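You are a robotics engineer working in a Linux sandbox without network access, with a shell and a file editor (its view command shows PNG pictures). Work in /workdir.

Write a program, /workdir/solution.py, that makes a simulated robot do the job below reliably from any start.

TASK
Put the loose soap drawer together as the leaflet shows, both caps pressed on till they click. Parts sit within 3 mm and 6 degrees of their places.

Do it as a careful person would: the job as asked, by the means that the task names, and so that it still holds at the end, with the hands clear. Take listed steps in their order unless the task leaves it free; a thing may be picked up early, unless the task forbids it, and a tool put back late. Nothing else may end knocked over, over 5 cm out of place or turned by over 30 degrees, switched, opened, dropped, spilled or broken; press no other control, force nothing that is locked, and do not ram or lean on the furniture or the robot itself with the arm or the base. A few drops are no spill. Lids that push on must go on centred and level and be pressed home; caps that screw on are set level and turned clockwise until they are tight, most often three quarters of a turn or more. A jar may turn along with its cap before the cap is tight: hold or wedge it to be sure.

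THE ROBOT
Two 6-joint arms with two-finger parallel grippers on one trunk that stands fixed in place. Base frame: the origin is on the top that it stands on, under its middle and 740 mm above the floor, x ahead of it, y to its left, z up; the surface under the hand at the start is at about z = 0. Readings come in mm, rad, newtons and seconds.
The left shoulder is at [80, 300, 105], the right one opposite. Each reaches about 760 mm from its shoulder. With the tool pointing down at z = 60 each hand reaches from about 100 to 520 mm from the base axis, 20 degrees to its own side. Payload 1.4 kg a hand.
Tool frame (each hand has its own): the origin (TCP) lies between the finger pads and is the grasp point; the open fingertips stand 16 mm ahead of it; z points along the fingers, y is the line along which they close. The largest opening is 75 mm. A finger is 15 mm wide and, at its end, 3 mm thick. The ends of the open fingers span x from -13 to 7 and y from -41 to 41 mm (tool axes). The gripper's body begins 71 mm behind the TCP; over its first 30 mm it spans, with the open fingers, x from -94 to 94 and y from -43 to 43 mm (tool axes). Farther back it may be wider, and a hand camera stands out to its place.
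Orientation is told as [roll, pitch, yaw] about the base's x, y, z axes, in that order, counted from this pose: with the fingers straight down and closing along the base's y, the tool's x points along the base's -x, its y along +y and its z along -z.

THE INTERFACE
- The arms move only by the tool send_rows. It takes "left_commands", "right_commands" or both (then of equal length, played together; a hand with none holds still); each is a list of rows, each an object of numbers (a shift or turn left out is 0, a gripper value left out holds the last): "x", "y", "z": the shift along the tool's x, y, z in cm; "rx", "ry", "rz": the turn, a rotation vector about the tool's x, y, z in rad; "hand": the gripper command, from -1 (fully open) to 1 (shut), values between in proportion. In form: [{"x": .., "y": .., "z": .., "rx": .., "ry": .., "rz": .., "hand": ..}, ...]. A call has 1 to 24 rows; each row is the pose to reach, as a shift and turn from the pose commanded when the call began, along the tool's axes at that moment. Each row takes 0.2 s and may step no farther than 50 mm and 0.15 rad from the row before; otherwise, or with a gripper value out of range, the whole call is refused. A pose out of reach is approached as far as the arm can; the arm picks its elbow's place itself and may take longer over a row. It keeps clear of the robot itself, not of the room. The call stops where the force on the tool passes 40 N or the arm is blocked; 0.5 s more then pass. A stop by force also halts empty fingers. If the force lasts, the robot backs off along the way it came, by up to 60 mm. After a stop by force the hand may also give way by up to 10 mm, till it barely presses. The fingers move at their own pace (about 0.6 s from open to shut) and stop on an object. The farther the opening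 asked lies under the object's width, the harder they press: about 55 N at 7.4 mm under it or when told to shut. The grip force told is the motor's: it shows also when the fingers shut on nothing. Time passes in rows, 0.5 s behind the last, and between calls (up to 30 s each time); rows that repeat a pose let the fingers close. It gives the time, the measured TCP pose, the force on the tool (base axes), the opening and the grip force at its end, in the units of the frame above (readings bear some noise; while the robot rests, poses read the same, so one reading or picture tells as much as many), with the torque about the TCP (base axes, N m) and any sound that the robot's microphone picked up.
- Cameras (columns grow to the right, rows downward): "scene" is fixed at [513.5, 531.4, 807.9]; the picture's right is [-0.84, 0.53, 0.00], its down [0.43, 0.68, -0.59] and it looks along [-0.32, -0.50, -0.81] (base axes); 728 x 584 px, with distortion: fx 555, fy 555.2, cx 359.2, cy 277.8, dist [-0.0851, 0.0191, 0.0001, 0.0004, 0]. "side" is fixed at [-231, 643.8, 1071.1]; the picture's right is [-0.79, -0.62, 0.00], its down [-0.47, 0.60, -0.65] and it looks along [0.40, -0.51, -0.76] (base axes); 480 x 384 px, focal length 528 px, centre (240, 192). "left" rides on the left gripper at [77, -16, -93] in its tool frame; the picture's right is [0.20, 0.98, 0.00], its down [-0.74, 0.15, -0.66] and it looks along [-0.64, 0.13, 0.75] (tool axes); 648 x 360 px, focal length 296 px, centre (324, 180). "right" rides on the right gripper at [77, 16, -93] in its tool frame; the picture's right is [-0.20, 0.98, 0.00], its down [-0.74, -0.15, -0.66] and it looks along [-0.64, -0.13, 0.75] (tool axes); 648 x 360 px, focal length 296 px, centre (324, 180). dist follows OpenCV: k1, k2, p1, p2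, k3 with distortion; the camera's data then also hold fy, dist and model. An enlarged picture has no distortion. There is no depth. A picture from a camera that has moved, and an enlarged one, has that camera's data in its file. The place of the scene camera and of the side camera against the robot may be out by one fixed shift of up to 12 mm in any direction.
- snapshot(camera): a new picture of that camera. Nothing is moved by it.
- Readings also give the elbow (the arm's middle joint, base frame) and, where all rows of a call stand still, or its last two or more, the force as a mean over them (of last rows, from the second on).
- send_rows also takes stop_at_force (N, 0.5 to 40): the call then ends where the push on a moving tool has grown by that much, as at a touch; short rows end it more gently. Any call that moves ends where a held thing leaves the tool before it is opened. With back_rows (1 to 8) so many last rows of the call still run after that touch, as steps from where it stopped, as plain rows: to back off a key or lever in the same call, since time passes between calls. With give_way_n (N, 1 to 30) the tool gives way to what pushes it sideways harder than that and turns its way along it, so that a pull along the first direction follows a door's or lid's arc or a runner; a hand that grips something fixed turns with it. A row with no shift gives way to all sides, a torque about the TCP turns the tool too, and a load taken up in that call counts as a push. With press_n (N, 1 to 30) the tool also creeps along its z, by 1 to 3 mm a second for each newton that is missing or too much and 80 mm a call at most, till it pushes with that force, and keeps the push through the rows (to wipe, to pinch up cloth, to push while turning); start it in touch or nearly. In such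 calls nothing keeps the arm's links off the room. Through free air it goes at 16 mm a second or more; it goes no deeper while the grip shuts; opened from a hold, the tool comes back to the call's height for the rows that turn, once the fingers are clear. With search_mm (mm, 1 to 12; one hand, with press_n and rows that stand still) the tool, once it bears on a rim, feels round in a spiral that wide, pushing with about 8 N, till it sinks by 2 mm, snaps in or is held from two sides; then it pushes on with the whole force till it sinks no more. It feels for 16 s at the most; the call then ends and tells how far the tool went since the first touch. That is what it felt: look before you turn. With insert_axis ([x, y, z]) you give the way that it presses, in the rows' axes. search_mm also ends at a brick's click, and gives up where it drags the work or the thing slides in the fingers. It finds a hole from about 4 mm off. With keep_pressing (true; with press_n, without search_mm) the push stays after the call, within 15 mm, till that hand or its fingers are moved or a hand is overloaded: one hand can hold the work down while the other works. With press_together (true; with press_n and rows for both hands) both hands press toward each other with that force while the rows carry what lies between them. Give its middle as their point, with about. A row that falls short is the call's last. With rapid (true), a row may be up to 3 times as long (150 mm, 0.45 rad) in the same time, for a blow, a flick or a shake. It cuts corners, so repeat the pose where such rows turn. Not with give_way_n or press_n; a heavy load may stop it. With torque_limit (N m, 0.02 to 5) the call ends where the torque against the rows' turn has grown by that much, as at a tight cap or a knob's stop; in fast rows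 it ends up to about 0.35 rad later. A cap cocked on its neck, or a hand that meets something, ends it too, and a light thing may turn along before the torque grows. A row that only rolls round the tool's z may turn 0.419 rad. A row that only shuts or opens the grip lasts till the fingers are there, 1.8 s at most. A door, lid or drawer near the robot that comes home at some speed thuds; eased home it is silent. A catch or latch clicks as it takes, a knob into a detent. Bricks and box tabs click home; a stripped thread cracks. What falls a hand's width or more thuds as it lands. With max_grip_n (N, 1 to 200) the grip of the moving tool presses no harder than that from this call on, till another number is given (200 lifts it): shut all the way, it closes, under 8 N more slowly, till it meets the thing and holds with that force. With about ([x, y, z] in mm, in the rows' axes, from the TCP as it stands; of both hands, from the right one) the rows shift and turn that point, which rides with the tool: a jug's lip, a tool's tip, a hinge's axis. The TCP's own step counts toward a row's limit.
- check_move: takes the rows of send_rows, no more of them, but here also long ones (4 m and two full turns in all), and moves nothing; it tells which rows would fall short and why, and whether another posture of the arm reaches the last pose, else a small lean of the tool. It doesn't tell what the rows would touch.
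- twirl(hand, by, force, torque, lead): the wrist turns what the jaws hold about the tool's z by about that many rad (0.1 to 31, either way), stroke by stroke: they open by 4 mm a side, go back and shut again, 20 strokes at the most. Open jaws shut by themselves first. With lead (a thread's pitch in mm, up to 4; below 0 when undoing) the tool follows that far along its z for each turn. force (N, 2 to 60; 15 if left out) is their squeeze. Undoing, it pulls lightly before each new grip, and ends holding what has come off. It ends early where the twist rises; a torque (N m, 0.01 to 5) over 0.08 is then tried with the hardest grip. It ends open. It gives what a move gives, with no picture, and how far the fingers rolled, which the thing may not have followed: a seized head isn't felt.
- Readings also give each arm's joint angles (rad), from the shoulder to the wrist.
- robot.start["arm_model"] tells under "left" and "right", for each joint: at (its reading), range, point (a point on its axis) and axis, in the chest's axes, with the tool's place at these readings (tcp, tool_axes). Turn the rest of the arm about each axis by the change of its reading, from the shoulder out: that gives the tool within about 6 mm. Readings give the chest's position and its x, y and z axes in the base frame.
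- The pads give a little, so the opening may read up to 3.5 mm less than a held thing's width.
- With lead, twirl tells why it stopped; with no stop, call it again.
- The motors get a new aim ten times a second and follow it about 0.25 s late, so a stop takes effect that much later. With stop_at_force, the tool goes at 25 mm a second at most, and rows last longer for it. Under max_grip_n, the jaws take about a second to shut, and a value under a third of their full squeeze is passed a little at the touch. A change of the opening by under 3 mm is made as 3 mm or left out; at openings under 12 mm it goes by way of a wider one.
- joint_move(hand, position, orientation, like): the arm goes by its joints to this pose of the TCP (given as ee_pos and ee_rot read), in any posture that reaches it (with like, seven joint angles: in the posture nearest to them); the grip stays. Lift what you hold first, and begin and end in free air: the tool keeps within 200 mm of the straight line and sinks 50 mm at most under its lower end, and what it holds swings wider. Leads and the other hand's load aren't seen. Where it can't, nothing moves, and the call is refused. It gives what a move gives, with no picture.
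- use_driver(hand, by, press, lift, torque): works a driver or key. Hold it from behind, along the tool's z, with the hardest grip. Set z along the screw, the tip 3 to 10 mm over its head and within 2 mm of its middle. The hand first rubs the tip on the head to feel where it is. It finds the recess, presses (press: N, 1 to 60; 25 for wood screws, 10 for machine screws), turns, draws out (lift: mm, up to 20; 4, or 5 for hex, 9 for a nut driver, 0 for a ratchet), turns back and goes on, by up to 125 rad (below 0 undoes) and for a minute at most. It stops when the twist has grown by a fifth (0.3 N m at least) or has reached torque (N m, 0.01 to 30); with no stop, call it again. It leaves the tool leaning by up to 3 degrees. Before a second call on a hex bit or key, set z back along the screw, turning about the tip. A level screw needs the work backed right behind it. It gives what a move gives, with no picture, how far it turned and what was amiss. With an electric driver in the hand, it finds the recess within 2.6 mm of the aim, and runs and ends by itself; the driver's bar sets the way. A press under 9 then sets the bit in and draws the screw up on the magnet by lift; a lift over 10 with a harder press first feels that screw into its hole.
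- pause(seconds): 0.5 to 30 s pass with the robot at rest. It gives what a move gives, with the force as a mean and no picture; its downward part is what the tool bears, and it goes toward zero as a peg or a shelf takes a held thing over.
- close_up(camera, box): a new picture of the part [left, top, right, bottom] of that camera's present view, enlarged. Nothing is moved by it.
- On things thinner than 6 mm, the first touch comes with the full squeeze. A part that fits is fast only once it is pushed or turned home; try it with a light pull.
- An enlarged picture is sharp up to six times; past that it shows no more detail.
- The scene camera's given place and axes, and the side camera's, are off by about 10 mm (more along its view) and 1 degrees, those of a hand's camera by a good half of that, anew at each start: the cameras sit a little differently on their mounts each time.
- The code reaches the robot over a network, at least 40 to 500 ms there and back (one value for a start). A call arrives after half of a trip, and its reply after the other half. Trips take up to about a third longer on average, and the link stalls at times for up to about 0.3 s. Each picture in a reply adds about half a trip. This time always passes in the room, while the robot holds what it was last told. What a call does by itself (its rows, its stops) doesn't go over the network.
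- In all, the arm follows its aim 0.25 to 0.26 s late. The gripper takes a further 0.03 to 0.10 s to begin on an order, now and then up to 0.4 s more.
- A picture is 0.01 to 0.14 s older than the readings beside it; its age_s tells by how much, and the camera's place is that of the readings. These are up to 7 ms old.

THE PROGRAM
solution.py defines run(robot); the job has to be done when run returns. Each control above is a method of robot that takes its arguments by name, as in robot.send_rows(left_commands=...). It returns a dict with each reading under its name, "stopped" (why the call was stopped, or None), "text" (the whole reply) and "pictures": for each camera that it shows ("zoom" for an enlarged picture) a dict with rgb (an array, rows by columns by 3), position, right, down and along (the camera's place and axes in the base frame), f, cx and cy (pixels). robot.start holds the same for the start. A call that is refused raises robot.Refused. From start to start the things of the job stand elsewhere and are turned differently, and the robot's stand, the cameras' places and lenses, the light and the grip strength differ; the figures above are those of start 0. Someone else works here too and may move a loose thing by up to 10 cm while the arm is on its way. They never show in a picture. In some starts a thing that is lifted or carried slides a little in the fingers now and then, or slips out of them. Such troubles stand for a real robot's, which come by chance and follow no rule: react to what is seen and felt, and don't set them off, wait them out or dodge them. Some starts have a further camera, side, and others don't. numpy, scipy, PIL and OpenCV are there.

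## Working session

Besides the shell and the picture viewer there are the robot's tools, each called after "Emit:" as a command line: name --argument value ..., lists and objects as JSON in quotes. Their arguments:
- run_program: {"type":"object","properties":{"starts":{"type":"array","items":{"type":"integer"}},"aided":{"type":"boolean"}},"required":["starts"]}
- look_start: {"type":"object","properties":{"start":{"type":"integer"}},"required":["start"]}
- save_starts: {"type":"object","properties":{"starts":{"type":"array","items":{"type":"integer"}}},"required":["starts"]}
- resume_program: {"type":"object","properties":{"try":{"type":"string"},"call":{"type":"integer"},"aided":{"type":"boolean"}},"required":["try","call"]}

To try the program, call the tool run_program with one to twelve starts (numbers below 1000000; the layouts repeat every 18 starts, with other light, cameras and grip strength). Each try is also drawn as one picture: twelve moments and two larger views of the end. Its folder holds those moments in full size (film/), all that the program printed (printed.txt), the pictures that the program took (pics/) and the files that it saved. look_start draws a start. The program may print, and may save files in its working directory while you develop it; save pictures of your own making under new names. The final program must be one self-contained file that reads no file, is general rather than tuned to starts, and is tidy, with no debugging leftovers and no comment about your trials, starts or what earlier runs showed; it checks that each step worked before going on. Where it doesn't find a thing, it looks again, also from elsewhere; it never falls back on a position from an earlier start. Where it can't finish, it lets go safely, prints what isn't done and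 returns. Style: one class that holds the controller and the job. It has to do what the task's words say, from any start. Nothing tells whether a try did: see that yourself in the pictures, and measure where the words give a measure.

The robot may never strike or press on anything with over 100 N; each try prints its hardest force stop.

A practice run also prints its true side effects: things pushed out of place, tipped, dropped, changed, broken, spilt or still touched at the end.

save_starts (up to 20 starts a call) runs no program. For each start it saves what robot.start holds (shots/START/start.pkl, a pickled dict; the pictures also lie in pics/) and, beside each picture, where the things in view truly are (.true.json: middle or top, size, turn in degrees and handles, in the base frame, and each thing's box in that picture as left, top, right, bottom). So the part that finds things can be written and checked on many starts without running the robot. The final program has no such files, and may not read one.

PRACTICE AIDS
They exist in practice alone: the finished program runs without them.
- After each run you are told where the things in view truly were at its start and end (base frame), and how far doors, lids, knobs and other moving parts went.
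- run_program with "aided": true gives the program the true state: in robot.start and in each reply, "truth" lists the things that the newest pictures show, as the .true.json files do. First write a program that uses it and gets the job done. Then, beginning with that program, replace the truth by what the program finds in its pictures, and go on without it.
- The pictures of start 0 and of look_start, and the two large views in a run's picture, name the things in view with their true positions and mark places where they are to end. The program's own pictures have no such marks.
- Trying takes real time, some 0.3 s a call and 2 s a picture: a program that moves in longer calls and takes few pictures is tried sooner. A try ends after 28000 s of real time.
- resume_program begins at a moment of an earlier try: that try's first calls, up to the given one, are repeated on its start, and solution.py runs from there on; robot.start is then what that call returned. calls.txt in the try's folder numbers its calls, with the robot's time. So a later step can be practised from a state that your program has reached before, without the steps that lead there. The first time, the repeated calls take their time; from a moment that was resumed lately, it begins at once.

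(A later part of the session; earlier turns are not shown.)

```bash
cd /workdir; head -c 6500 runs/004_start13/printed.txt | cut -c1-900; python3 - <<'E'
import json,glob,pickle
for s in [0,18,1,19,13,31,49,1003]:
    T={}
    for f in glob.glob(f'/workdir/shots/{s}/pics/*.true.json'):
        for t in json.load(open(f))['things']: T[t['name']]=t
    d=pickle.load(open(f'shots/{s}/start.pkl','rb'))
    print('--',s,list(d['pictures']),d['pictures']['scene']['position'],d['pictures']['scene']['f'])
    print([(n[:5],T[n]['centre'],T[n]['yaw'],T[n]['tilt']) for n in ['long divider','siphon cap','release catch','soap drawer'] if n in T])
E
```

```text
/workdir/runs/004_start13 2
[{'name': 'long divider', 'centre': [355.0, 214.0, 40.0], 'size': [14.0, 183.0, 55.0], 'yaw': -174.0, 'tilt': 0, 'foot_top_z': [12.0, 67.0]}, {'name': 'short divider', 'centre': [383.0, 268.0, 40.0], 'size': [57.0, 4.0, 55.0], 'yaw': -87.0, 'tilt': 0, 'foot_top_z': [12.0, 67.0]}, {'name': 'liquid gate', 'centre': [303.0, 265.0, 40.0], 'size': [81.0, 4.0, 55.0], 'yaw': -87.0, 'tilt': 0, 'foot_top_z': [12.0, 67.0]}, {'name': 'softener cup', 'centre': [259.0, -145.0, 39.0], 'size': [53.0, 106.0, 54.0], 'yaw': 158.0, 'tilt': 0, 'foot_top_z': [12.0, 66.0]}, {'name': 'prewash sieve', 'centre': [266.0, -266.0, 38.0], 'size': [52.0, 57.0, 52.0], 'yaw': 137.0, 'tilt': 0, 'foot_top_z': [12.0, 64.0]}, {'name': 'level float', 'centre': [137.0, 284.0, 11.0], 'size': [24.0, 24.0, 22.0], 'yaw': -68.0, 'tilt': 0, 'foot_top_z': [0.0, 22.0]}, {'name': 'drawer front panel', 'centre': [448.0, -199.0, 47.0],
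--- 1.7 ['stopped', 'text', 'clock', 'left_ee_pos', 'left_ee_rot', 'left_contact_force', 'left_ft_torque', 'left_width', 'left_grip_force', 'left_joint angles', 'left_elbow', 'left hand out of reach, approached as far as the arm can', 'right_ee_pos', 'right_ee_rot', 'right_contact_force', 'right_ft_torque', 'right_width', 'right_grip_force', 'right_joint angles', 'right_elbow', "left joints allow a turn about the tool's z of", 'chest position', 'chest axes', 'truth', 'pictures'] {}
clock: 1.0
left_ee_pos: [401.9, 296.4, 156.3]
left_ee_rot: [-0.012, -0.028, 0.01]
left_contact_force: [-2.0, -0.8, -0.9]
left_ft_torque: [0.0, -0.02, 0.03]
left_width: 75.0
left_grip_force: 0.1
left_joint angles: [0.003, 0.44, 0.0, 1.155, 1.517, 1.56, 0.014]
left_elbow: [192.8, 300.1, 343.9]
left hand out of reach, approached as far as the arm can: row 2 (row 2: joint 4 at its end (1 is at the shoulder); short by 5.0 mm and 0.0 rad)
right_ee_pos: [399.7, -296.7, 130.7]
right_ee_rot: [0.007, -0.009, -0.009]
right_contact_force: [-0.2, -0.1, 0.3]
right_ft_torque: [0.02, 0.03, -0.01]
right_width: 75.0
right_grip_force: 0.0
right_joint angles: [0.005, 0.435, 0.0, 1.271, 1.429, 1.564, 0.014]
right_elbow: [191.0, -299.1, 345.0]
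left joints allow a turn about the tool's z of: [2.094, -2.094]
chest position: [0.0, -0.1, 105.0]
chest axes: [[1.0, 0.0, 0.0], [0.0, 1.0, 0.0], [0.0, 0.0, 1.0]]
--- 1.34 ['stopped', 'text', 'clock', 'left_ee_pos', 'left_ee_rot', 'left_contact_force', 'left_ft_torque', 'left_width', 'left_grip_force', 'left_joint angles', 'left_elbow', 'left hand out of reach, approached as far as the arm can', 'right_ee_pos', 'right_ee_rot', 'right_contact_force', 'right_ft_torque', 'right_width', 'right_grip_force', 'right_joint angles', 'right_elbow', 'right hand out of reach, approached as far as the arm can', "left joints allow a turn about the tool's z of", "right joints allow a turn about the tool's z of", 'chest position', 'chest axes', 'truth', 'pictures'] {}
clock: 1.8
left_ee_pos: [397.3, 296.6, 155.9]
left_ee_rot: [-0.012, -0.01, 0.011]
left_contact_force: [0.7, -0.1, 0.8]
left_ft_torque: [0.0, 0.04, -0.01]
left_width: 75.0
left_grip_force: 0.0
left_joint angles: [0.003, 0.438, 0.0, 1.162, 1.531, 1.559, 0.014]
left_elbow: [192.0, 300.0, 344.0]
left hand out of reach, approached as far as the arm can: row 1 (row 1: joint 4 at its end (1 is at the shoulder); short by 9.0 mm and 0.0 rad)
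right_ee_pos: [401.5, -296.3, 155.7]
right_ee_rot: [0.007, -0.028, -0.009]
right_contact_force: [-1.4, 0.1, -0.1]
right_ft_torque: [0.04, -0.03, -0.04]
right_width: 75.0
right_grip_force: 0.1
right_joint angles: [0.005, 0.44, 0.0, 1.159, 1.515, 1.564, 0.014]
right_elbow: [191.8, -298.8, 344.2]
right hand out of reach, approached as far as the arm can: row 1 (row 1: joint 4 at its end (1 is at the shoulder); short by 14.0 mm and 0.0 rad)
left joints allow a turn about the tool's z of: [2.094, -2.094]
right joints allow a turn about the tool's z of: [2.094, -2.094]
chest position: [0.0, -0.1, 105.0]
chest axes: [[1.0, 0.0, 0.0], [0.0, 1.0, 0.0], [0.0, 0.0, 1.0]]
--- 1.58 ['stopped', 'text', 'clock', 'left_ee_pos', 'left_ee_rot', 'left_contact_force', 'left_mean force', 'left_ft_torque', 'left_width', 'left_grip_force', 'left_joint angles', 'left_elbow', 'right_ee_pos', 'right_ee_rot', 'right_contact_force', 'right_mean force', 'right_ft_torque', 'right_width', 'right_grip_force', 'right_joint angles', 'right_elbow', 'chest position', 'chest axes', 'truth', 'pictures'] {}
clock: 2.9
left_ee_pos: [397.3, 296.6, 155.9]
left_ee_rot: [-0.012, -0.01, 0.011]
left_contact_force: [2.2, -0.2, 0.1]
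left_mean force: [1.81, -0.32, 0.9]
left_ft_torque: [0.02, 0.03, 0.04]
left_width: 75.0
left_grip_force: 0.0
left_joint angles: [0.003, 0.438, 0.0, 1.162, 1.531, 1.559, 0.014]
left_elbow: [192.0, 300.0, 344.0]
right_ee_pos: [398.5, -296.4, 156.4]
right_ee_rot: [0.007, -0.014, -0.009]
right_contact_force: [-2.3, 0.8, -1.3]
right_mean force: [-1.8, 0.28, -1.21]
right_ft_torque: [0.01, -0.03, -0.02]
right_width: 75.0
right_grip_force: 0.1
right_joint angles: [0.005, 0.44, 0.0, 1.159, 1.529, 1.564, 0.014]
right_elbow: [191.8, -298.8, 344.2]
chest position: [0.0, -0.1, 105.0]
chest axes: [[1.0, 0.0, 0.0], [0.0, 1.0, 0.0], [0.0, 0.0, 1.0]]
Traceback (mos
-- 0 ['scene', 'right', 'left', 'side'] [513.5 531.4 807.9] 555.0
[('long ', [272.0, 226.0, 22.0], -88.0, 85), ('sipho', [403.0, -4.0, 21.0], -140.0, 90), ('relea', [415.0, -142.0, 22.0], 147.0, 0), ('soap ', [352.0, 114.0, 42.0], -88.0, 0)]
-- 18 ['scene', 'right', 'left', 'side'] [-437.7  755.4  805.6] 741.0
[('long ', [272.0, 226.0, 22.0], -88.0, 85), ('sipho', [403.0, -4.0, 21.0], -140.0, 90), ('relea', [415.0, -142.0, 22.0], 147.0, 0), ('soap ', [352.0, 114.0, 42.0], -88.0, 0)]
-- 1 ['scene', 'right', 'left', 'side'] [723.7 -42.2 891.8] 713.6
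[('long ', [274.0, 235.0, 40.0], -89.0, 0), ('sipho', [240.0, -122.0, 21.0], 35.0, 90), ('relea', [199.0, -155.0, 22.0], -113.0, 0), ('soap ', [285.0, 90.0, 42.0], -89.0, 0)]
-- 19 ['scene', 'right', 'left', 'side'] [-236.4 -412.4  817.7] 728.6
[('long ', [274.0, 235.0, 40.0], -89.0, 0), ('sipho', [240.0, -122.0, 21.0], 35.0, 90), ('relea', [199.0, -155.0, 22.0], -113.0, 0), ('soap ', [285.0, 90.0, 42.0], -89.0, 0)]
-- 13 ['scene', 'right', 'left', 'side'] [-18.1  20.5 998.3] 711.5
[('long ', [355.0, 214.0, 40.0], -174.0, 0), ('sipho', [407.0, -102.0, 21.0], -61.0, 90), ('relea', [449.0, -350.0, 10.0], 125.0, 180), ('soap ', [344.0, 16.0, 42.0], -87.0, 0)]
-- 31 ['scene', 'right', 'left', 'side'] [768.8  53.1 865.5] 695.6
[('long ', [355.0, 214.0, 40.0], -174.0, 0), ('sipho', [407.0, -102.0, 21.0], -61.0, 90), ('relea', [449.0, -350.0, 10.0], 125.0, 180), ('soap ', [344.0, 16.0, 42.0], -87.0, 0)]
-- 49 ['scene', 'right', 'left', 'side'] [ 950.8 -114.6  674.6] 665.1
[('long ', [355.0, 214.0, 40.0], -174.0, 0), ('sipho', [407.0, -102.0, 21.0], -61.0, 90), ('relea', [449.0, -350.0, 10.0], 125.0, 180), ('soap ', [344.0, 16.0, 42.0], -87.0, 0)]
-- 1003 ['scene', 'right', 'left', 'side'] [1118.  -132.3 1021.4] 741.0
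[('long ', [355.0, 214.0, 40.0], -174.0, 0), ('sipho', [407.0, -102.0, 21.0], -61.0, 90), ('relea', [449.0, -350.0, 10.0], 125.0, 180), ('soap ', [344.0, 16.0, 42.0], -87.0, 0)]
```

```bash
cd /workdir; mkdir -p dev; cat > dev/kin.py <<'E'
import numpy as np, pickle
from scipy.spatial.transform import Rotation as Rot
R0=np.diag([-1.,1,-1])
def rv(v): return Rot.from_rotvec(v).as_matrix()
def lg(R): return Rot.from_matrix(R).as_rotvec()
def T_(R=None,p=(0,0,0)):
    T=np.eye(4)
    if R is not None: T[:3,:3]=R
    T[:3,3]=p; return T
def read_pose(r,h): return T_(Rot.from_euler('xyz',r[h+'_ee_rot']).as_matrix()@R0,r[h+'_ee_pos'])
IDX=[0,1,3,4,5,6]
class Arm:
    def __init__(s,start,h):
        m=start['arm_model'][h]; c=np.array(start['chest position'])
        s.at=np.array(m['at'])[IDX]; s.lim=np.array(m['range'])[IDX]
        s.pt=np.array(m['point'])[IDX]+c; s.ax=np.array(m['axis'])[IDX]; s.ax/=np.linalg.norm(s.ax,axis=1)[:,None]
        s.T0=T_(Rot.from_matrix(np.array(m['tool_axes']).T).as_matrix(),np.array(m['tcp'])+c)
    def fk(s,q,jac=False):
        T=np.eye(4);A=[];P=[]
        for i in range(6):
            A.append(T[:3,:3]@s.ax[i]);P.append(T[:3,:3]@s.pt[i]+T[:3,3])
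            R=rv(s.ax[i]*(q[i]-s.at[i])); T=T@T_(R,s.pt[i]-R@s.pt[i])
        T=T@s.T0
        if not jac: return T
        A=np.array(A);P=np.array(P)
        return T,np.vstack([np.cross(A,T[:3,3]-P).T,A.T])
    def ik(s,T,q=None):
        q=s.at.copy() if q is None else q.copy()
        for i in range(80):
            F,J=s.fk(q,True); e=np.r_[T[:3,3]-F[:3,3],200*lg(T[:3,:3]@F[:3,:3].T)]; J[3:]*=200
            if np.abs(e).max()<0.01: return q
            d=np.linalg.solve(J.T@J+20*np.eye(6),J.T@e); q=np.clip(q+d*min(1,0.4/np.abs(d).max()),*s.lim.T)
        return None
E
cat > /tmp/t.py <<'E'
import sys; sys.path.insert(0,'/workdir/dev')
from kin import *
st=pickle.load(open('/workdir/shots/13/start.pkl','rb'))
a=Arm(st,'right')
print(np.round(a.fk(a.at),3),np.round(read_pose(st,'right'),3))
for r in range(80,600,40):
    zs=[z for z in range(0,260,10) if a.ik(T_(R0,(60+r,-300,z))) is not None]
    print(r,zs[:1],zs[-1:], np.round(a.ik(T_(R0,(60+r,-300,30))),2) if 30 in zs else None)
E
python3 /tmp/t.py
cat > solution.py <<'E'
import sys; sys.path.insert(0,'/workdir/dev')
from kin import *
import time
def run(robot):
    log=[]; h='right'; arm=Arm(robot.start,h)
    def call(name,**k):
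        t0=time.time(); r=getattr(robot,name)(**k); r['dt']=time.time()-t0
        log.append((name,k,{a:b for a,b in r.items() if a!='pictures'})); return r
    def show(tag,r,C):
        T=read_pose(r,h); F=arm.fk(np.array(r[h+'_joint angles'])[IDX])
        print(tag,'t',r['clock'],'dt %.1f'%r['dt'],'err',np.round(T[:3,3]-C[:3,3],1),np.round(np.degrees(lg(T[:3,:3]@C[:3,:3].T)),1),'F',r[h+'_contact_force'],'fk',np.round(F[:3,3]-T[:3,3],1),r['stopped'])
    def rows(C,Ts,**k):
        out=[]
        for T in Ts:
            D=np.linalg.inv(C)@T; v=lg(D[:3,:3]); p=D[:3,3]/10
            out.append(dict(x=p[0],y=p[1],z=p[2],rx=v[0],ry=v[1],rz=v[2]))
        return call('send_rows',right_commands=out,**k)
    def sh(C,d): T=C.copy(); T[:3,3]+=d; return T
    C=T_(R0,(340,-200,125))
    r=call('joint_move',hand=h,position=[340,-200,125],orientation=[0,0,0]); show('jm',r,C)
    r=call('pause',seconds=1); show('pause',r,C)
    for ax in range(3):
        for sg in (1,1,1,1,1,1,-1,-1,-1,-1,-1,-1):
            N=sh(C,np.eye(3)[ax]*sg); r=rows(C,[N]); C=N; show(f'step{ax}{sg}',r,C)
    for amp in (3,6,10):
      for d in ([1,0,0],[0,1,0],[0,0,1],[-1,-1,-1]):
        N=sh(C,np.array(d)*1.0)
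        Ts=[sh(N,amp*(1-i/12)*(-1)**(i//2)*np.array([0.7,0.7,0.7])) for i in range(12)]+[N]
        r=rows(C,Ts); C=N; show(f'dith{amp}{d}',r,C)
    r=call('pause',seconds=3); show('pause',r,C)
    t0=time.time(); robot.snapshot(camera='right'); print('snap',time.time()-t0)
    t0=time.time(); r=robot.close_up(camera='right',box=[200,0,524,180]); print('zoom',time.time()-t0,r['text'],r['pictures']['zoom']['rgb'].shape)
    t0=time.time(); r=robot.close_up(camera='right',box=[0,0,648,360]); print('zoom',time.time()-t0,r['text'],r['pictures']['zoom']['rgb'].shape)
    t0=time.time(); r=robot.close_up(camera='right',box=[200,0,400,200]); print('zoom',time.time()-t0,r['text'],r['pictures']['zoom']['rgb'].shape)
    t0=time.time(); r=robot.close_up(camera='side',box=[100,100,300,300]); print('zoom',time.time()-t0,r['text'],r['pictures']['zoom']['rgb'].shape)
    print(time.time())
    pickle.dump(log,open('log.pkl','wb'))
E
```

```text
[[-1.000e+00  9.000e-03  8.000e-03  3.997e+02]
 [ 9.000e-03  1.000e+00  6.000e-03 -2.971e+02]
 [-8.000e-03  6.000e-03 -1.000e+00  1.307e+02]
 [ 0.000e+00  0.000e+00  0.000e+00  1.000e+00]] [[-1.000e+00  9.000e-03  7.000e-03  3.996e+02]
 [ 9.000e-03  1.000e+00  7.000e-03 -2.969e+02]
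 [-7.000e-03  7.000e-03 -1.000e+00  1.306e+02]
 [ 0.000e+00  0.000e+00  0.000e+00  1.000e+00]]
80 [0] [130] [ 0.   -0.57  2.61  1.1   1.57  0.  ]
120 [0] [150] [ 0.   -0.37  2.51  1.    1.57  0.  ]
160 [0] [170] [ 0.   -0.19  2.38  0.95  1.57  0.  ]
200 [0] [170] [ 0.   -0.03  2.24  0.93  1.57  0.  ]
240 [0] [170] [0.   0.12 2.09 0.94 1.57 0.  ]
280 [0] [170] [0.   0.26 1.91 0.97 1.57 0.  ]
320 [0] [160] [0.   0.4  1.72 1.02 1.57 0.  ]
360 [0] [140] [0.   0.55 1.49 1.09 1.57 0.  ]
400 [0] [110] [0.   0.72 1.22 1.2  1.57 0.  ]
440 [0] [60] [0.   0.93 0.85 1.36 1.57 0.  ]
480 [] [] None
520 [] [] None
560 [] [] None
```

Emit:
run_program --starts '[13,3,4]'

```text
start 13: the program ran to its end; ended at 75 s after 56 calls; force stops 0; side effects: none; picture: runs/006_start13/film.png
truly, at the start (base frame, mm): long divider middle [355.0, 214.0, 40.0], turned -174.0 degrees; short divider middle [383.0, 268.0, 40.0], turned -87.0 degrees; liquid gate middle [303.0, 265.0, 40.0], turned -87.0 degrees; softener cup middle [259.0, -145.0, 39.0], turned 158.0 degrees; prewash sieve middle [266.0, -266.0, 38.0], turned 137.0 degrees; level float middle [137.0, 284.0, 11.0], turned -68.0 degrees; drawer front panel middle [448.0, -199.0, 47.0], turned -87.0 degrees; siphon cap middle [407.0, -102.0, 21.0], turned -61.0 degrees; release catch middle [449.0, -350.0, 10.0], turned 125.0 degrees; soap drawer leaflet middle [592.0, 108.0, 133.0], turned -89.0 degrees; small yellow t-shirt middle [247.0, 499.0, 30.0], its own corners (two of the hem, then the upper outer ends) [[194.0, 481.0, 1.0], [203.0, 544.0, 1.0], [225.0, 594.0, 1.0], [292.0, 484.0, 1.0]], the middle of its top edge [233.0, 550.0, 33.0], 21% lying open; soap drawer middle [344.0, 16.0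, 42.0], turned -87.0 degrees; soap drawer parts board middle [334.0, 16.0, 12.0], turned -87.0 degrees; shower head parts board middle [546.0, 311.0, -198.0], turned -87.0 degrees
truly, at the end (base frame, mm): long divider middle [355.0, 214.0, 40.0], turned -174.0 degrees; short divider middle [383.0, 268.0, 40.0], turned -87.0 degrees; liquid gate middle [303.0, 265.0, 40.0], turned -87.0 degrees; softener cup middle [259.0, -145.0, 39.0], turned 158.0 degrees; prewash sieve middle [266.0, -266.0, 38.0], turned 137.0 degrees; level float middle [137.0, 284.0, 11.0], turned -68.0 degrees; drawer front panel middle [448.0, -199.0, 47.0], turned -87.0 degrees; siphon cap middle [407.0, -102.0, 21.0], turned -61.0 degrees; release catch middle [449.0, -350.0, 10.0], turned 125.0 degrees; soap drawer middle [344.0, 16.0, 42.0], turned -87.0 degrees; soap drawer parts board middle [334.0, 16.0, 12.0], turned -87.0 degrees; soap drawer leaflet middle [592.0, 108.0, 133.0], turned -89.0 degrees; small yellow t-shirt middle [247.0, 499.0, 30.0], its own corners (two of the hem, then the upper outer ends) [[194.0, 481.0, 1.0], [203.0, 544.0, 1.0], [225.0, 594.0, 1.0], [292.0, 484.0, 1.0]], the middle of its top edge [233.0, 550.0, 33.0], 21% lying open; shower head parts board middle [546.0, 311.0, -198.0], turned -87.0 degrees
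 -0.2] F [0.9, -0.8, -0.4] fk [-0.  -0.2 -0.2] None
step2-1 t 27.7 dt 1.4 err [ 0.   1.  -0.6] [ 0.3 -0.1  0. ] F [1.1, 0.9, -0.4] fk [ 0.2 -0.  -0.3] None
step2-1 t 28.5 dt 1.6 err [-1.   1.  -0.6] [ 0.2  0.1 -0. ] F [2.2, -0.1, -0.2] fk [-0.2 -0.4  0. ] None
step2-1 t 29.3 dt 1.2 err [-1.6  0.8 -0.2] [ 0.2  0.3 -0. ] F [0.9, 0.4, 0.6] fk [ 0.2 -0.3 -0.1] None
step2-1 t 30.1 dt 1.4 err [-1.9  0.6 -0.3] [ 0.2  0.4 -0. ] F [1.6, 0.4, 0.9] fk [-0.2 -0.3 -0.1] None
step2-1 t 30.9 dt 1.2 err [-1.2  0.6  0.2] [ 0.2  0.3 -0. ] F [1.0, 0.9, 0.4] fk [-0.2 -0.1 -0.3] None
step2-1 t 31.8 dt 1.4 err [-1.4  0.6  0.4] [ 0.2  0.3 -0. ] F [1.2, 0.8, -0.7] fk [ 0.  -0.1  0. ] None
dith3[1, 0, 0] t 35.0 dt 5.6 err [-1.1  0.7 -0.4] [ 0.3 -0.  -0.1] F [-0.3, -0.2, 0.0] fk [ 0.1 -0.4  0.1] None
dith3[0, 1, 0] t 38.2 dt 5.9 err [-0.1  0.4  0.3] [ 0.3 -0.1  0. ] F [0.4, 0.3, 0.7] fk [ 0.3 -0.1 -0.1] None
dith3[0, 0, 1] t 41.4 dt 6.1 err [-0.3  0.5 -0.7] [ 0.2  0.1 -0. ] F [0.6, -0.1, -0.7] fk [ 0.3 -0.2  0. ] None
dith3[-1, -1, -1] t 44.6 dt 5.4 err [-0.3  0.8  0. ] [ 0.2  0.1 -0.1] F [1.3, -0.1, 0.1] fk [-0.3 -0.1 -0.2] None
dith6[1, 0, 0] t 47.8 dt 3.4 err [ 0.7  0.8 -0.3] [ 0.3 -0.  -0.2] F [-0.4, 0.1, -1.1] fk [ 0.1 -0.2  0.1] None
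dith6[0, 1, 0] t 51.0 dt 5.8 err [-0.9  0.4 -0.5] [ 0.2  0.1 -0.1] F [-0.9, 0.6, -0.6] fk [ 0.2 -0.3 -0.2] None
dith6[0, 0, 1] t 54.2 dt 5.3 err [ 0.1  0.6 -0.2] [0.3 0.  0. ] F [1.0, 0.7, 0.3] fk [ 0.3 -0.1  0.5] None
dith6[-1, -1, -1] t 57.4 dt 4.9 err [ 0.   0.1 -0.7] [ 0.2  0.2 -0.2] F [-0.4, -0.7, -1.0] fk [-0.3 -0.2 -0.3] None
dith10[1, 0, 0] t 60.6 dt 5.0 err [ 0.5  0.4 -0.5] [ 0.3  0.1 -0.3] F [-0.4, -0.3, -1.3] fk [-0.2  0.1  0.4] None
dith10[0, 1, 0] t 63.8 dt 5.8 err [-1.6  0.4 -0.9] [ 0.2  0.2 -0. ] F [-0.8, -1.3, -0.6] fk [-0.2  0.  -0.1] None
dith10[0, 0, 1] t 67.1 dt 6.0 err [-0.6  0.1 -1.7] [ 0.2  0.3 -0.2] F [-0.1, -0.5, -1.1] fk [ 0.2 -0.4 -0.1] None
dith10[-1, -1, -1] t 70.4 dt 6.2 err [-0.5  0.1 -0.7] [ 0.2  0.2 -0.3] F [-0.5, 0.4, 0.1] fk [0.3 0.2 0.2] None
pause t 74.0 dt 5.8 err [-0.5  0.1 -0.7] [ 0.2  0.2 -0.3] F [-0.6, -0.1, -0.6] fk [0.3 0.2 0.2] None
snap 0.9946060180664062
zoom 0.8166534900665283 2.00 times; it has an f, cx and cy of its own (360, 648, 3)
zoom 0.7783184051513672 1.00 times; it has an f, cx and cy of its own (360, 648, 3)
zoom 0.728337287902832 1.80 times; it has an f, cx and cy of its own (360, 648, 3)
zoom 0.757194995880127 1.92 times; it has an f, cx and cy of its own (384, 480, 3)
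1798977246.349245

start 3: the program ran to its end; ended at 87 s after 56 calls; force stops 0; side effects: none; picture: runs/006_start3/film.png
truly, at the start (base frame, mm): long divider middle [332.0, 204.0, 40.0], turned -89.0 degrees; short divider middle [390.0, 310.0, 40.0], turned -89.0 degrees; liquid gate middle [310.0, 308.0, 40.0], turned -89.0 degrees; softener cup middle [309.0, -97.0, 39.0], turned -89.0 degrees; prewash sieve middle [292.0, -284.0, 35.0], turned -100.0 degrees; level float middle [143.0, 254.0, 11.0], turned -157.0 degrees; drawer front panel middle [444.0, -159.0, 47.0], turned -89.0 degrees; siphon cap middle [360.0, -161.0, 33.0], turned -89.0 degrees; release catch middle [260.0, -206.0, 22.0], turned 57.0 degrees; soap drawer middle [346.0, 59.0, 42.0], turned -89.0 degrees; soap drawer parts board middle [336.0, 59.0, 12.0], turned -89.0 degrees; soap drawer leaflet middle [599.0, 90.0, 133.0], turned -92.0 degrees; small yellow t-shirt middle [260.0, 544.0, 30.0], its own corners (two of the hem, then the upper outer ends) [[207.0, 527.0, 1.0], [218.0, 590.0, 1.0], [240.0, 639.0, 1.0], [305.0, 528.0, 1.0]], the middle of its top edge [247.0, 595.0, 33.0], 21% lying open
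truly, at the end (base frame, mm): long divider middle [332.0, 204.0, 40.0], turned -89.0 degrees; short divider middle [390.0, 310.0, 40.0], turned -89.0 degrees; liquid gate middle [310.0, 308.0, 40.0], turned -89.0 degrees; softener cup middle [309.0, -97.0, 39.0], turned -89.0 degrees; prewash sieve middle [292.0, -284.0, 35.0], turned -100.0 degrees; level float middle [143.0, 254.0, 11.0], turned -157.0 degrees; drawer front panel middle [444.0, -159.0, 47.0], turned -89.0 degrees; siphon cap middle [360.0, -161.0, 33.0], turned -89.0 degrees; release catch middle [260.0, -206.0, 22.0], turned 57.0 degrees; soap drawer middle [346.0, 59.0, 42.0], turned -89.0 degrees; soap drawer parts board middle [336.0, 59.0, 12.0], turned -89.0 degrees; soap drawer leaflet middle [599.0, 90.0, 133.0], turned -92.0 degrees; small yellow t-shirt middle [260.0, 544.0, 30.0], its own corners (two of the hem, then the upper outer ends) [[207.0, 527.0, 1.0], [218.0, 590.0, 1.0], [240.0, 639.0, 1.0], [305.0, 528.0, 1.0]], the middle of its top edge [247.0, 595.0, 33.0], 21% lying open
.4 -1.1] [ 0.2 -0.  -0.2] F [-0.4, 0.6, -0.3] fk [ 0.3  0.  -0.1] None
step2-1 t 34.5 dt 1.7 err [ 0.9  0.9 -0.6] [ 0.2  0.1 -0.3] F [0.9, 0.4, 0.7] fk [ 0.1 -0.2 -0.1] None
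step2-1 t 35.5 dt 1.5 err [0.9 1.1 0.3] [ 0.2  0.1 -0.3] F [0.5, 0.0, 0.6] fk [ 0.1 -0.4  0. ] None
step2-1 t 36.6 dt 1.7 err [-0.1  0.6  0.5] [ 0.1  0.3 -0.3] F [1.1, -0.2, -0.1] fk [ 0.2  0.5 -0.1] None
step2-1 t 37.7 dt 1.8 err [-0.8  0.7  0.1] [ 0.1  0.4 -0.2] F [0.7, 0.7, 0.7] fk [-0.2  0.  -0.2] None
step2-1 t 38.7 dt 2.2 err [-1.3  0.4 -0.7] [ 0.1  0.5 -0.3] F [1.0, 0.6, 0.8] fk [-0.1  0.2 -0.1] None
step2-1 t 39.7 dt 1.6 err [-1.   0.5  0.2] [ 0.1  0.5 -0.3] F [1.1, 1.0, 0.5] fk [ 0.   0.2 -0.1] None
dith3[1, 0, 0] t 43.1 dt 5.4 err [-0.2  0.5 -0.5] [ 0.2  0.2 -0.3] F [0.4, 0.4, 0.9] fk [-0.2  0.1  0.1] None
dith3[0, 1, 0] t 46.5 dt 6.2 err [-0.7  0.8  0.3] [ 0.2 -0.  -0.1] F [0.4, 0.4, 0.7] fk [ 0.1 -0.   0.1] None
dith3[0, 0, 1] t 49.9 dt 5.2 err [ 0.2  0.5 -0.1] [ 0.2 -0.  -0.2] F [-0.4, -0.5, -0.2] fk [ 0.1 -0.  -0.2] None
dith3[-1, -1, -1] t 53.3 dt 6.1 err [ 0.2  0.6 -0.3] [ 0.2 -0.  -0.3] F [0.6, 0.3, -0.8] fk [-0.1 -0.1 -0.2] None
dith6[1, 0, 0] t 56.7 dt 5.6 err [-0.5  0.6 -0.4] [ 0.2  0.2 -0.1] F [-0.2, 0.1, -0.5] fk [ 0.1 -0.2  0. ] None
dith6[0, 1, 0] t 60.1 dt 5.7 err [-0.8  0.4 -0.7] [ 0.1  0.3 -0. ] F [1.1, 0.8, -0.1] fk [-0.4  0.1 -0.1] None
dith6[0, 0, 1] t 63.5 dt 5.6 err [-0.1  0.2 -1.1] [ 0.1  0.3 -0.1] F [1.6, 0.3, 0.5] fk [ 0.   0.  -0.2] None
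dith6[-1, -1, -1] t 66.9 dt 6.0 err [ 0.2  1.  -1. ] [0.2 0.1 0.1] F [1.4, 0.8, 1.0] fk [ 0.2 -0.1  0.2] None
dith10[1, 0, 0] t 70.3 dt 6.5 err [-0.3  0.1 -1.3] [ 0.1  0.2 -0. ] F [0.2, 0.1, -0.5] fk [ 0.1 -0.  -0.1] None
dith10[0, 1, 0] t 73.7 dt 6.7 err [-1.1  0.5 -2.1] [0.1 0.4 0.1] F [-0.1, -0.1, -1.0] fk [-0.1 -0.1 -0.3] None
dith10[0, 0, 1] t 77.1 dt 6.1 err [-1.   0.5 -1.2] [0.1 0.4 0.1] F [0.3, 0.4, -1.3] fk [ 0.3  0.1 -0. ] None
dith10[-1, -1, -1] t 80.5 dt 6.3 err [-0.3  0.1 -1.3] [0.1 0.3 0.1] F [-0.1, -1.2, -0.9] fk [ 0.  -0.   0.1] None
pause t 84.3 dt 6.0 err [-0.3  0.4 -1.5] [0.1 0.3 0.1] F [0.0, -0.3, 0.4] fk [-0.2  0.2  0.3] None
snap 1.4418494701385498
zoom 1.026935338973999 2.00 times; it has an f, cx and cy of its own (360, 648, 3)
zoom 1.1386051177978516 1.00 times; it has an f, cx and cy of its own (360, 648, 3)
zoom 1.1315248012542725 1.80 times; it has an f, cx and cy of its own (360, 648, 3)
zoom 1.2760257720947266 1.92 times; it has an f, cx and cy of its own (384, 480, 3)
1798977265.443459

start 4: the program ran to its end; ended at 76 s after 56 calls; force stops 0; side effects: none; picture: runs/006_start4/film.png
truly, at the start (base frame, mm): long divider middle [295.0, 140.0, 40.0], turned -83.0 degrees; short divider middle [341.0, 252.0, 40.0], turned -83.0 degrees; liquid gate middle [261.0, 242.0, 40.0], turned -83.0 degrees; softener cup middle [268.0, -182.0, 39.0], turned 6.0 degrees; prewash sieve middle [309.0, -318.0, 38.0], turned 1.0 degrees; level float middle [116.0, 173.0, 11.0], turned 62.0 degrees; drawer front panel middle [445.0, -208.0, 47.0], turned -83.0 degrees; siphon cap middle [362.0, -219.0, 33.0], turned -83.0 degrees; release catch middle [395.0, -274.0, 22.0], turned 53.0 degrees; small yellow t-shirt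 middle [186.0, 471.0, 30.0], its own corners (two of the hem, then the upper outer ends) [[135.0, 448.0, 1.0], [139.0, 512.0, 1.0], [156.0, 563.0, 1.0], [233.0, 459.0, 1.0]], the middle of its top edge [168.0, 520.0, 33.0], 21% lying open; soap drawer middle [324.0, -2.0, 42.0], turned -83.0 degrees; soap drawer parts board middle [314.0, -3.0, 12.0], turned -83.0 degrees; soap drawer leaflet middle [585.0, -21.0, 133.0], turned -84.0 degrees
truly, at the end (base frame, mm): long divider middle [295.0, 140.0, 40.0], turned -83.0 degrees; short divider middle [341.0, 252.0, 40.0], turned -83.0 degrees; liquid gate middle [261.0, 242.0, 40.0], turned -83.0 degrees; softener cup middle [268.0, -182.0, 39.0], turned 6.0 degrees; prewash sieve middle [309.0, -318.0, 38.0], turned 1.0 degrees; level float middle [116.0, 173.0, 11.0], turned 62.0 degrees; drawer front panel middle [445.0, -208.0, 47.0], turned -83.0 degrees; siphon cap middle [362.0, -219.0, 33.0], turned -83.0 degrees; release catch middle [395.0, -274.0, 22.0], turned 53.0 degrees; soap drawer middle [324.0, -2.0, 42.0], turned -83.0 degrees; soap drawer parts board middle [314.0, -3.0, 12.0], turned -83.0 degrees; small yellow t-shirt middle [186.0, 471.0, 30.0], its own corners (two of the hem, then the upper outer ends) [[135.0, 448.0, 1.0], [139.0, 512.0, 1.0], [156.0, 563.0, 1.0], [233.0, 459.0, 1.0]], the middle of its top edge [168.0, 520.0, 33.0], 21% lying open; soap drawer leaflet middle [585.0, -21.0, 133.0], turned -84.0 degrees
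-1.3] [ 0.3  0.1 -0.4] F [-0.3, 0.6, -0.1] fk [ 0.2 -0.1 -0.1] None
step2-1 t 28.3 dt 1.7 err [ 0.   1.3 -0.3] [ 0.2  0.1 -0.5] F [0.9, 1.3, -0.5] fk [ 0.4 -0.4 -0.1] None
step2-1 t 29.1 dt 1.3 err [0.1 1.7 0.4] [ 0.2  0.1 -0.4] F [0.4, 0.1, 0.5] fk [ 0.5 -0.1  0.2] None
step2-1 t 29.9 dt 1.1 err [0.  2.  1.4] [ 0.2  0.1 -0.4] F [-0.2, -0.9, 0.5] fk [ 0.6 -0.4  0.2] None
step2-1 t 30.8 dt 1.3 err [-0.9  1.4  1.1] [ 0.2  0.4 -0.3] F [0.6, -0.3, 0.0] fk [-0.   0.4 -0. ] None
step2-1 t 31.6 dt 1.3 err [-1.7  1.3  0. ] [ 0.1  0.5 -0.3] F [0.8, 0.2, -0.1] fk [ 0.2  0.3 -0.1] None
step2-1 t 32.5 dt 1.5 err [-1.7  1.6 -0.3] [ 0.1  0.5 -0.3] F [0.9, 0.3, 0.8] fk [-0.   0.5 -0.1] None
dith3[1, 0, 0] t 35.8 dt 5.5 err [-1.3  0.2 -1.3] [ 0.1  0.5 -0.6] F [1.4, 0.4, 0.0] fk [0.  0.1 0.3] None
dith3[0, 1, 0] t 39.0 dt 5.2 err [-0.9  1.3 -0.9] [ 0.2  0.3 -0.3] F [0.3, 0.1, -0.9] fk [-0.2 -0.3 -0.1] None
dith3[0, 0, 1] t 42.2 dt 5.5 err [0.2 1.6 0. ] [ 0.2  0.2 -0.2] F [-0.2, 0.3, -0.9] fk [ 0.1 -0.1  0.3] None
dith3[-1, -1, -1] t 45.5 dt 5.3 err [-1.4  1.2 -0.8] [ 0.2  0.5 -0.3] F [-0.3, 0.6, -0.3] fk [-0.2 -0.2  0. ] None
dith6[1, 0, 0] t 48.7 dt 5.2 err [-1.3  1.1 -0.8] [ 0.2  0.4 -0.4] F [0.4, 0.2, 1.1] fk [-0.1 -0.5  0.3] None
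dith6[0, 1, 0] t 51.9 dt 5.4 err [0.3 1.1 1.3] [ 0.3  0.1 -0.3] F [0.6, -0.1, 0.3] fk [-0.1  0.2  0.3] None
dith6[0, 0, 1] t 55.1 dt 5.7 err [-1.2  1.  -1. ] [ 0.1  0.4 -0.2] F [-0.9, 0.1, -1.3] fk [-0.1 -0.1  0.1] None
dith6[-1, -1, -1] t 58.4 dt 5.1 err [-1.4  0.7 -1.3] [ 0.1  0.5 -0.3] F [1.3, 1.5, 0.0] fk [0.1 0.2 0.2] None
dith10[1, 0, 0] t 61.6 dt 5.3 err [-1.9  0.4 -0.8] [ 0.   0.6 -0.2] F [1.6, 0.9, -1.4] fk [ 0.4 -0.1 -0.3] None
dith10[0, 1, 0] t 64.8 dt 5.1 err [-1.2  1.4 -0.8] [ 0.1  0.4 -0.1] F [2.0, 0.5, 0.4] fk [-0.  -0.1 -0.2] None
dith10[0, 0, 1] t 68.0 dt 5.1 err [-1.7 -0.4 -0.8] [ 0.1  0.6 -0.1] F [-0.4, -0.9, -1.2] fk [ 0.2  0.3 -0. ] None
dith10[-1, -1, -1] t 71.3 dt 5.5 err [-0.5  0.9 -1. ] [ 0.1  0.4 -0.1] F [-1.2, -0.3, -0.5] fk [-0.1 -0.  -0. ] None
pause t 74.9 dt 5.8 err [-0.5  0.9 -1. ] [ 0.1  0.4 -0.1] F [-0.5, 0.0, 0.5] fk [-0.1 -0.  -0. ] None
snap 0.727607250213623
zoom 1.108469009399414 2.00 times; it has an f, cx and cy of its own (360, 648, 3)
zoom 0.7903549671173096 1.00 times; it has an f, cx and cy of its own (360, 648, 3)
zoom 0.6182670593261719 1.80 times; it has an f, cx and cy of its own (360, 648, 3)
zoom 0.7175998687744141 1.92 times; it has an f, cx and cy of its own (384, 480, 3)
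1798977241.0398133
```

```bash
cd /workdir; head -33 runs/006_start4/printed.txt | cut -c1-110; python3 - <<'E'
import cv2,glob,numpy as np
f=sorted(glob.glob('/workdir/runs/006_start4/pics/*.png'));print(f)
I=[cv2.imread(x) for x in f[4:8]]
cv2.imwrite('/workdir/v/a.png',np.vstack([np.hstack(I[:2]),np.hstack(I[2:4])]))
E
cat > /tmp/t.py <<'E'
import sys; sys.path.insert(0,'/workdir/dev')
from kin import *
st=pickle.load(open('/workdir/shots/13/start.pkl','rb'))
a=Arm(st,'right')
for r in range(400,700,30):
    o=[]
    for tilt in (0,10,20,30,45):
        R=rv([0,-np.radians(tilt),0])@R0
        zs=[z for z in range(0,300,10) if a.ik(T_(R,(60+r,-300,z))) is not None]
        o.append((tilt,zs[-1:]))
    print(r,o)
E
python3 /tmp/t.py
```

```text
jm t 1.0 dt 1.8 err [-2.7 -1.3  0.4] [0.1 1.1 1.6] F [0.5, 0.7, 0.6] fk [-0.   0.  -0.2] None
pause t 2.6 dt 2.2 err [-0.9  0.9 -0.2] [0.1 0.6 0.4] F [1.6, -0.7, 0.4] fk [-0.2 -0.4  0. ] None
step01 t 3.5 dt 1.1 err [-1.6  0.5 -0.4] [0.1 0.6 0.3] F [-0.5, -0.1, -0.3] fk [-0.2 -0.6 -0.3] None
step01 t 4.3 dt 1.4 err [-2.2  0.1  0.3] [0.2 0.5 0.3] F [-1.3, -0.1, -1.6] fk [ 0.3  0.1 -0.2] None
step01 t 5.1 dt 1.4 err [-0.2  0.8  1.1] [0.3 0.2 0.2] F [-1.2, -0.4, -0.2] fk [-0.3 -0.1  0.2] None
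step01 t 5.9 dt 1.8 err [ 0.2 -0.1  1.2] [ 0.3  0.1 -0. ] F [-1.8, -0.4, -0.6] fk [-0.1 -0.   0.3] None
step01 t 6.7 dt 1.3 err [0.8 0.3 0.6] [ 0.3  0.1 -0. ] F [-1.4, 0.3, -0.1] fk [-0.2  0.   0.2] None
step01 t 7.5 dt 1.4 err [-0.1  0.4  0.6] [ 0.3  0.1 -0. ] F [-1.7, -0.9, -1.9] fk [-0.1 -0.   0.4] None
step0-1 t 8.4 dt 1.2 err [0.9 0.4 0.6] [ 0.3  0.1 -0. ] F [-1.3, -0.3, -0.3] fk [-0.1 -0.   0.4] None
step0-1 t 9.2 dt 1.5 err [-0.2 -0.3 -0.8] [ 0.2  0.5 -0. ] F [1.3, -0.2, 0.5] fk [ 0.2  0.1 -0.1] None
step0-1 t 10.0 dt 1.5 err [-0.3  0.3 -0.6] [0.2 0.5 0.1] F [1.9, 1.3, 1.4] fk [ 0.1 -0.2 -0. ] None
step0-1 t 10.8 dt 1.3 err [-1.  -0.4 -0.9] [0.1 0.7 0.1] F [2.2, 0.4, 0.4] fk [-0.1 -0.1  0. ] None
step0-1 t 11.7 dt 1.4 err [-0.2  0.3 -1. ] [0.1 0.7 0.2] F [2.1, 0.2, 0.1] fk [-0.1 -0.2  0.1] None
step0-1 t 12.5 dt 1.0 err [ 0.   0.6 -0.5] [0.1 0.6 0.3] F [1.8, -0.1, 1.0] fk [ 0.1 -0.4  0.3] None
step11 t 13.3 dt 1.3 err [-1.5 -0.4 -1.1] [0.1 0.7 0.3] F [1.0, -0.5, 0.1] fk [ 0.2 -0.1  0.2] None
step11 t 14.1 dt 1.2 err [-1.5  0.6 -1. ] [0.1 0.7 0.4] F [-0.2, -0.2, -1.1] fk [ 0.2 -0.3 -0. ] None
step11 t 14.9 dt 1.3 err [-1.5 -0.3 -1. ] [0.1 0.7 0.3] F [-0.8, 0.2, 0.0] fk [ 0.2 -0.4 -0. ] None
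step11 t 15.8 dt 1.3 err [-0.4 -0.2  0.2] [0.2 0.3 0.3] F [-1.2, 1.1, -0.5] fk [-0.2  0.  -0.2] None
step11 t 16.6 dt 1.2 err [-0.5 -0.6  0.2] [0.2 0.3 0.3] F [0.0, -0.1, -0.9] fk [-0.3  0.1 -0.2] None
step11 t 17.5 dt 1.7 err [-1.  -0.3  0.1] [0.2 0.3 0.3] F [0.0, -0.9, -0.5] fk [-0.1 -0.2 -0.1] None
step1-1 t 18.3 dt 1.2 err [-1.   0.8  0.1] [0.2 0.3 0.3] F [-1.0, 0.1, -0.1] fk [-0.1 -0.3 -0.1] None
step1-1 t 19.2 dt 1.3 err [-1.   0.7  0.3] [0.2 0.3 0.1] F [1.6, -0.6, 0.1] fk [ 0.2  0.  -0.3] None
step1-1 t 20.1 dt 1.2 err [-0.7  1.1  0.3] [ 0.2  0.3 -0. ] F [0.4, 0.9, 0.2] fk [ 0.1  0.  -0.3] None
step1-1 t 20.9 dt 1.1 err [-0.2  1.3  0.1] [ 0.2  0.3 -0.1] F [1.2, 0.3, -0.7] fk [ 0.  -0.3 -0.1] None
step1-1 t 21.7 dt 1.3 err [-0.5  0.8 -0.6] [ 0.1  0.5 -0.3] F [1.1, 0.7, -0.2] fk [-0.3  0.   0.3] None
step1-1 t 22.5 dt 1.6 err [-2.   1.1 -0.9] [ 0.1  0.6 -0.4] F [0.9, 1.1, -0.3] fk [-0.2 -0.4  0.3] None
step21 t 23.3 dt 1.3 err [-1.6  1.1 -1.4] [ 0.1  0.6 -0.4] F [-0.8, 0.6, -0.9] fk [ 0.3 -0.1  0.6] None
step21 t 24.1 dt 1.3 err [-0.1  1.2 -0.9] [ 0.2  0.2 -0.4] F [-0.8, 0.1, -1.1] fk [-0.1  0.2  0.1] None
step21 t 25.0 dt 1.2 err [-0.5  1.5 -1.6] [ 0.2  0.3 -0.4] F [-0.1, 0.4, -0.8] fk [-0.2 -0.3  0.4] None
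step21 t 25.8 dt 1.4 err [ 0.5  1.5 -0.7] [ 0.3  0.1 -0.4] F [0.2, 0.4, -0.7] fk [-0.3 -0.   0.1] None
step21 t 26.6 dt 1.3 err [ 0.2  1.4 -1.6] [ 0.2  0.2 -0.4] F [-0.6, 1.1, -0.5] fk [ 0.   0.1 -0. ] None
step21 t 27.4 dt 1.4 err [ 0.   1.6 -1.3] [ 0.3  0.1 -0.4] F [-0.3, 0.6, -0.1] fk [ 0.2 -0.1 -0.1] None
step2-1 t 28.3 dt 1.7 err [ 0.   1.3 -0.3] [ 0.2  0.1 -0.5] F [0.9, 1.3, -0.5] fk [ 0.4 -0.4 -0.1] None
['/workdir/runs/006_start4/pics/000_left.png', '/workdir/runs/006_start4/pics/000_right.png', '/workdir/runs/006_start4/pics/000_scene.png', '/workdir/runs/006_start4/pics/000_side.png', '/workdir/runs/006_start4/pics/064_right.png', '/workdir/runs/006_start4/pics/065_zoom.png', '/workdir/runs/006_start4/pics/066_zoom.png', '/workdir/runs/006_start4/pics/067_zoom.png', '/workdir/runs/006_start4/pics/068_zoom.png']
400 [(0, [110]), (10, [170]), (20, [220]), (30, [280]), (45, [290])]
430 [(0, [70]), (10, [140]), (20, [210]), (30, [260]), (45, [290])]
460 [(0, [30]), (10, [110]), (20, [180]), (30, [240]), (45, [290])]
490 [(0, []), (10, [60]), (20, [150]), (30, [210]), (45, [290])]
520 [(0, []), (10, []), (20, [100]), (30, [170]), (45, [270])]
550 [(0, []), (10, []), (20, [20]), (30, [130]), (45, [240])]
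580 [(0, []), (10, []), (20, []), (30, [70]), (45, [200])]
610 [(0, []), (10, []), (20, []), (30, []), (45, [150])]
640 [(0, []), (10, []), (20, []), (30, []), (45, [90])]
670 [(0, []), (10, []), (20, []), (30, []), (45, [])]
```

View /workdir/v/a.png

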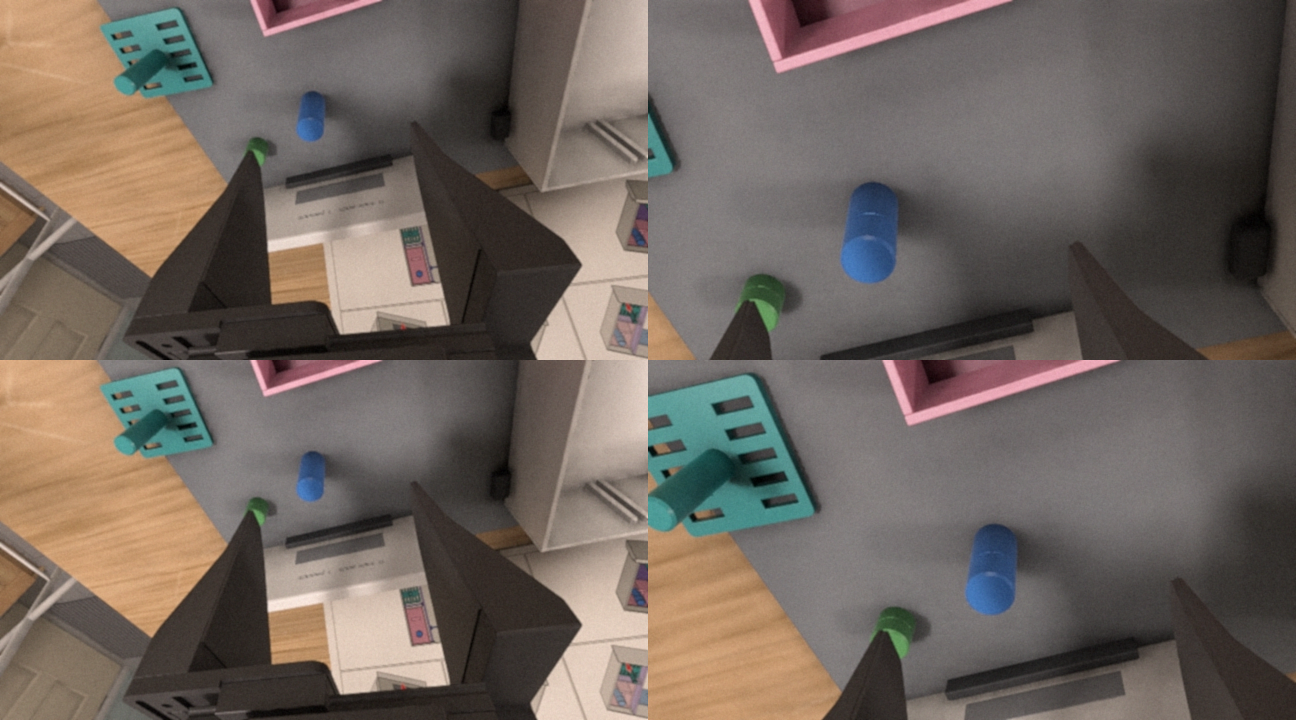

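```bash
cd /workdir; cat > solution.py <<'E'
import sys; sys.path.insert(0,'/workdir/dev')
from kin import *
import time, json
def run(robot):
    st=robot.start; out=[]
    def proj(c,P):
        d=np.array(P)-c['position']; return np.array([d@c['right'],d@c['down']])/(d@c['along'])*c['f']+[c['cx'],c['cy']], d@c['along']
    def zoom(cam,P,half,tag,r=None):
        c=st['pictures'][cam]; u,z=proj(c,P); H,W=c['rgb'].shape[:2]; h=max(half*c['f']/z,H/12); w=h*W/H
        b=[int(max(u[0]-w,0)),int(max(u[1]-h,0)),int(min(u[0]+w,W)),int(min(u[1]+h,H))]
        if b[2]-b[0]<20 or b[3]-b[1]<20: return
        p=robot.close_up(camera=cam,box=b)['pictures']['zoom']; p['tag']=tag; p['cam']=cam; p['r']=r; out.append(p)
    for h,s in (('left',1),('right',-1)):
        r=robot.joint_move(hand=h,position=[330,s*330,430],orientation=[0,-1.4,0])
    p=robot.snapshot(camera='scene')['pictures']['scene']; p['tag']='all'; p['cam']='scene'; out.append(p)
    T={t['name']:t for t in st['truth']}
    for n,t in T.items():
        if n in ('long divider','short divider','liquid gate','softener cup','prewash sieve','level float','drawer front panel','siphon cap','release catch','soap drawer'):
            zoom('scene',t['centre'],max(t['size'])*0.62,n)
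    t=T['soap drawer']; a=np.radians(t['yaw']); ex=np.array([np.cos(a),np.sin(a),0]); ey=np.array([-np.sin(a),np.cos(a),0])
    for i in (-1,1):
        for j in (-1,1): zoom('scene',np.array(t['centre'])+ex*42*i+ey*50*j,65,'soap drawer')
    zoom('side',t['centre'],120,'soap drawer')
    r=robot.joint_move(hand='right',position=[330,-100,150],orientation=[0,0,0]); r=robot.pause(seconds=0.5)
    r={k:v for k,v in r.items() if k!='pictures'}
    zoom('scene',[350,-100,230],140,'hand',r); zoom('scene',[340,-100,175],65,'finger',r)
    p=robot.snapshot(camera='right')['pictures']['right']; p['tag']='own'; p['cam']='right'; p['r']=r; out.append(p)
    pickle.dump((T,out),open('data.pkl','wb'))
E
```

```text
(no output)
```

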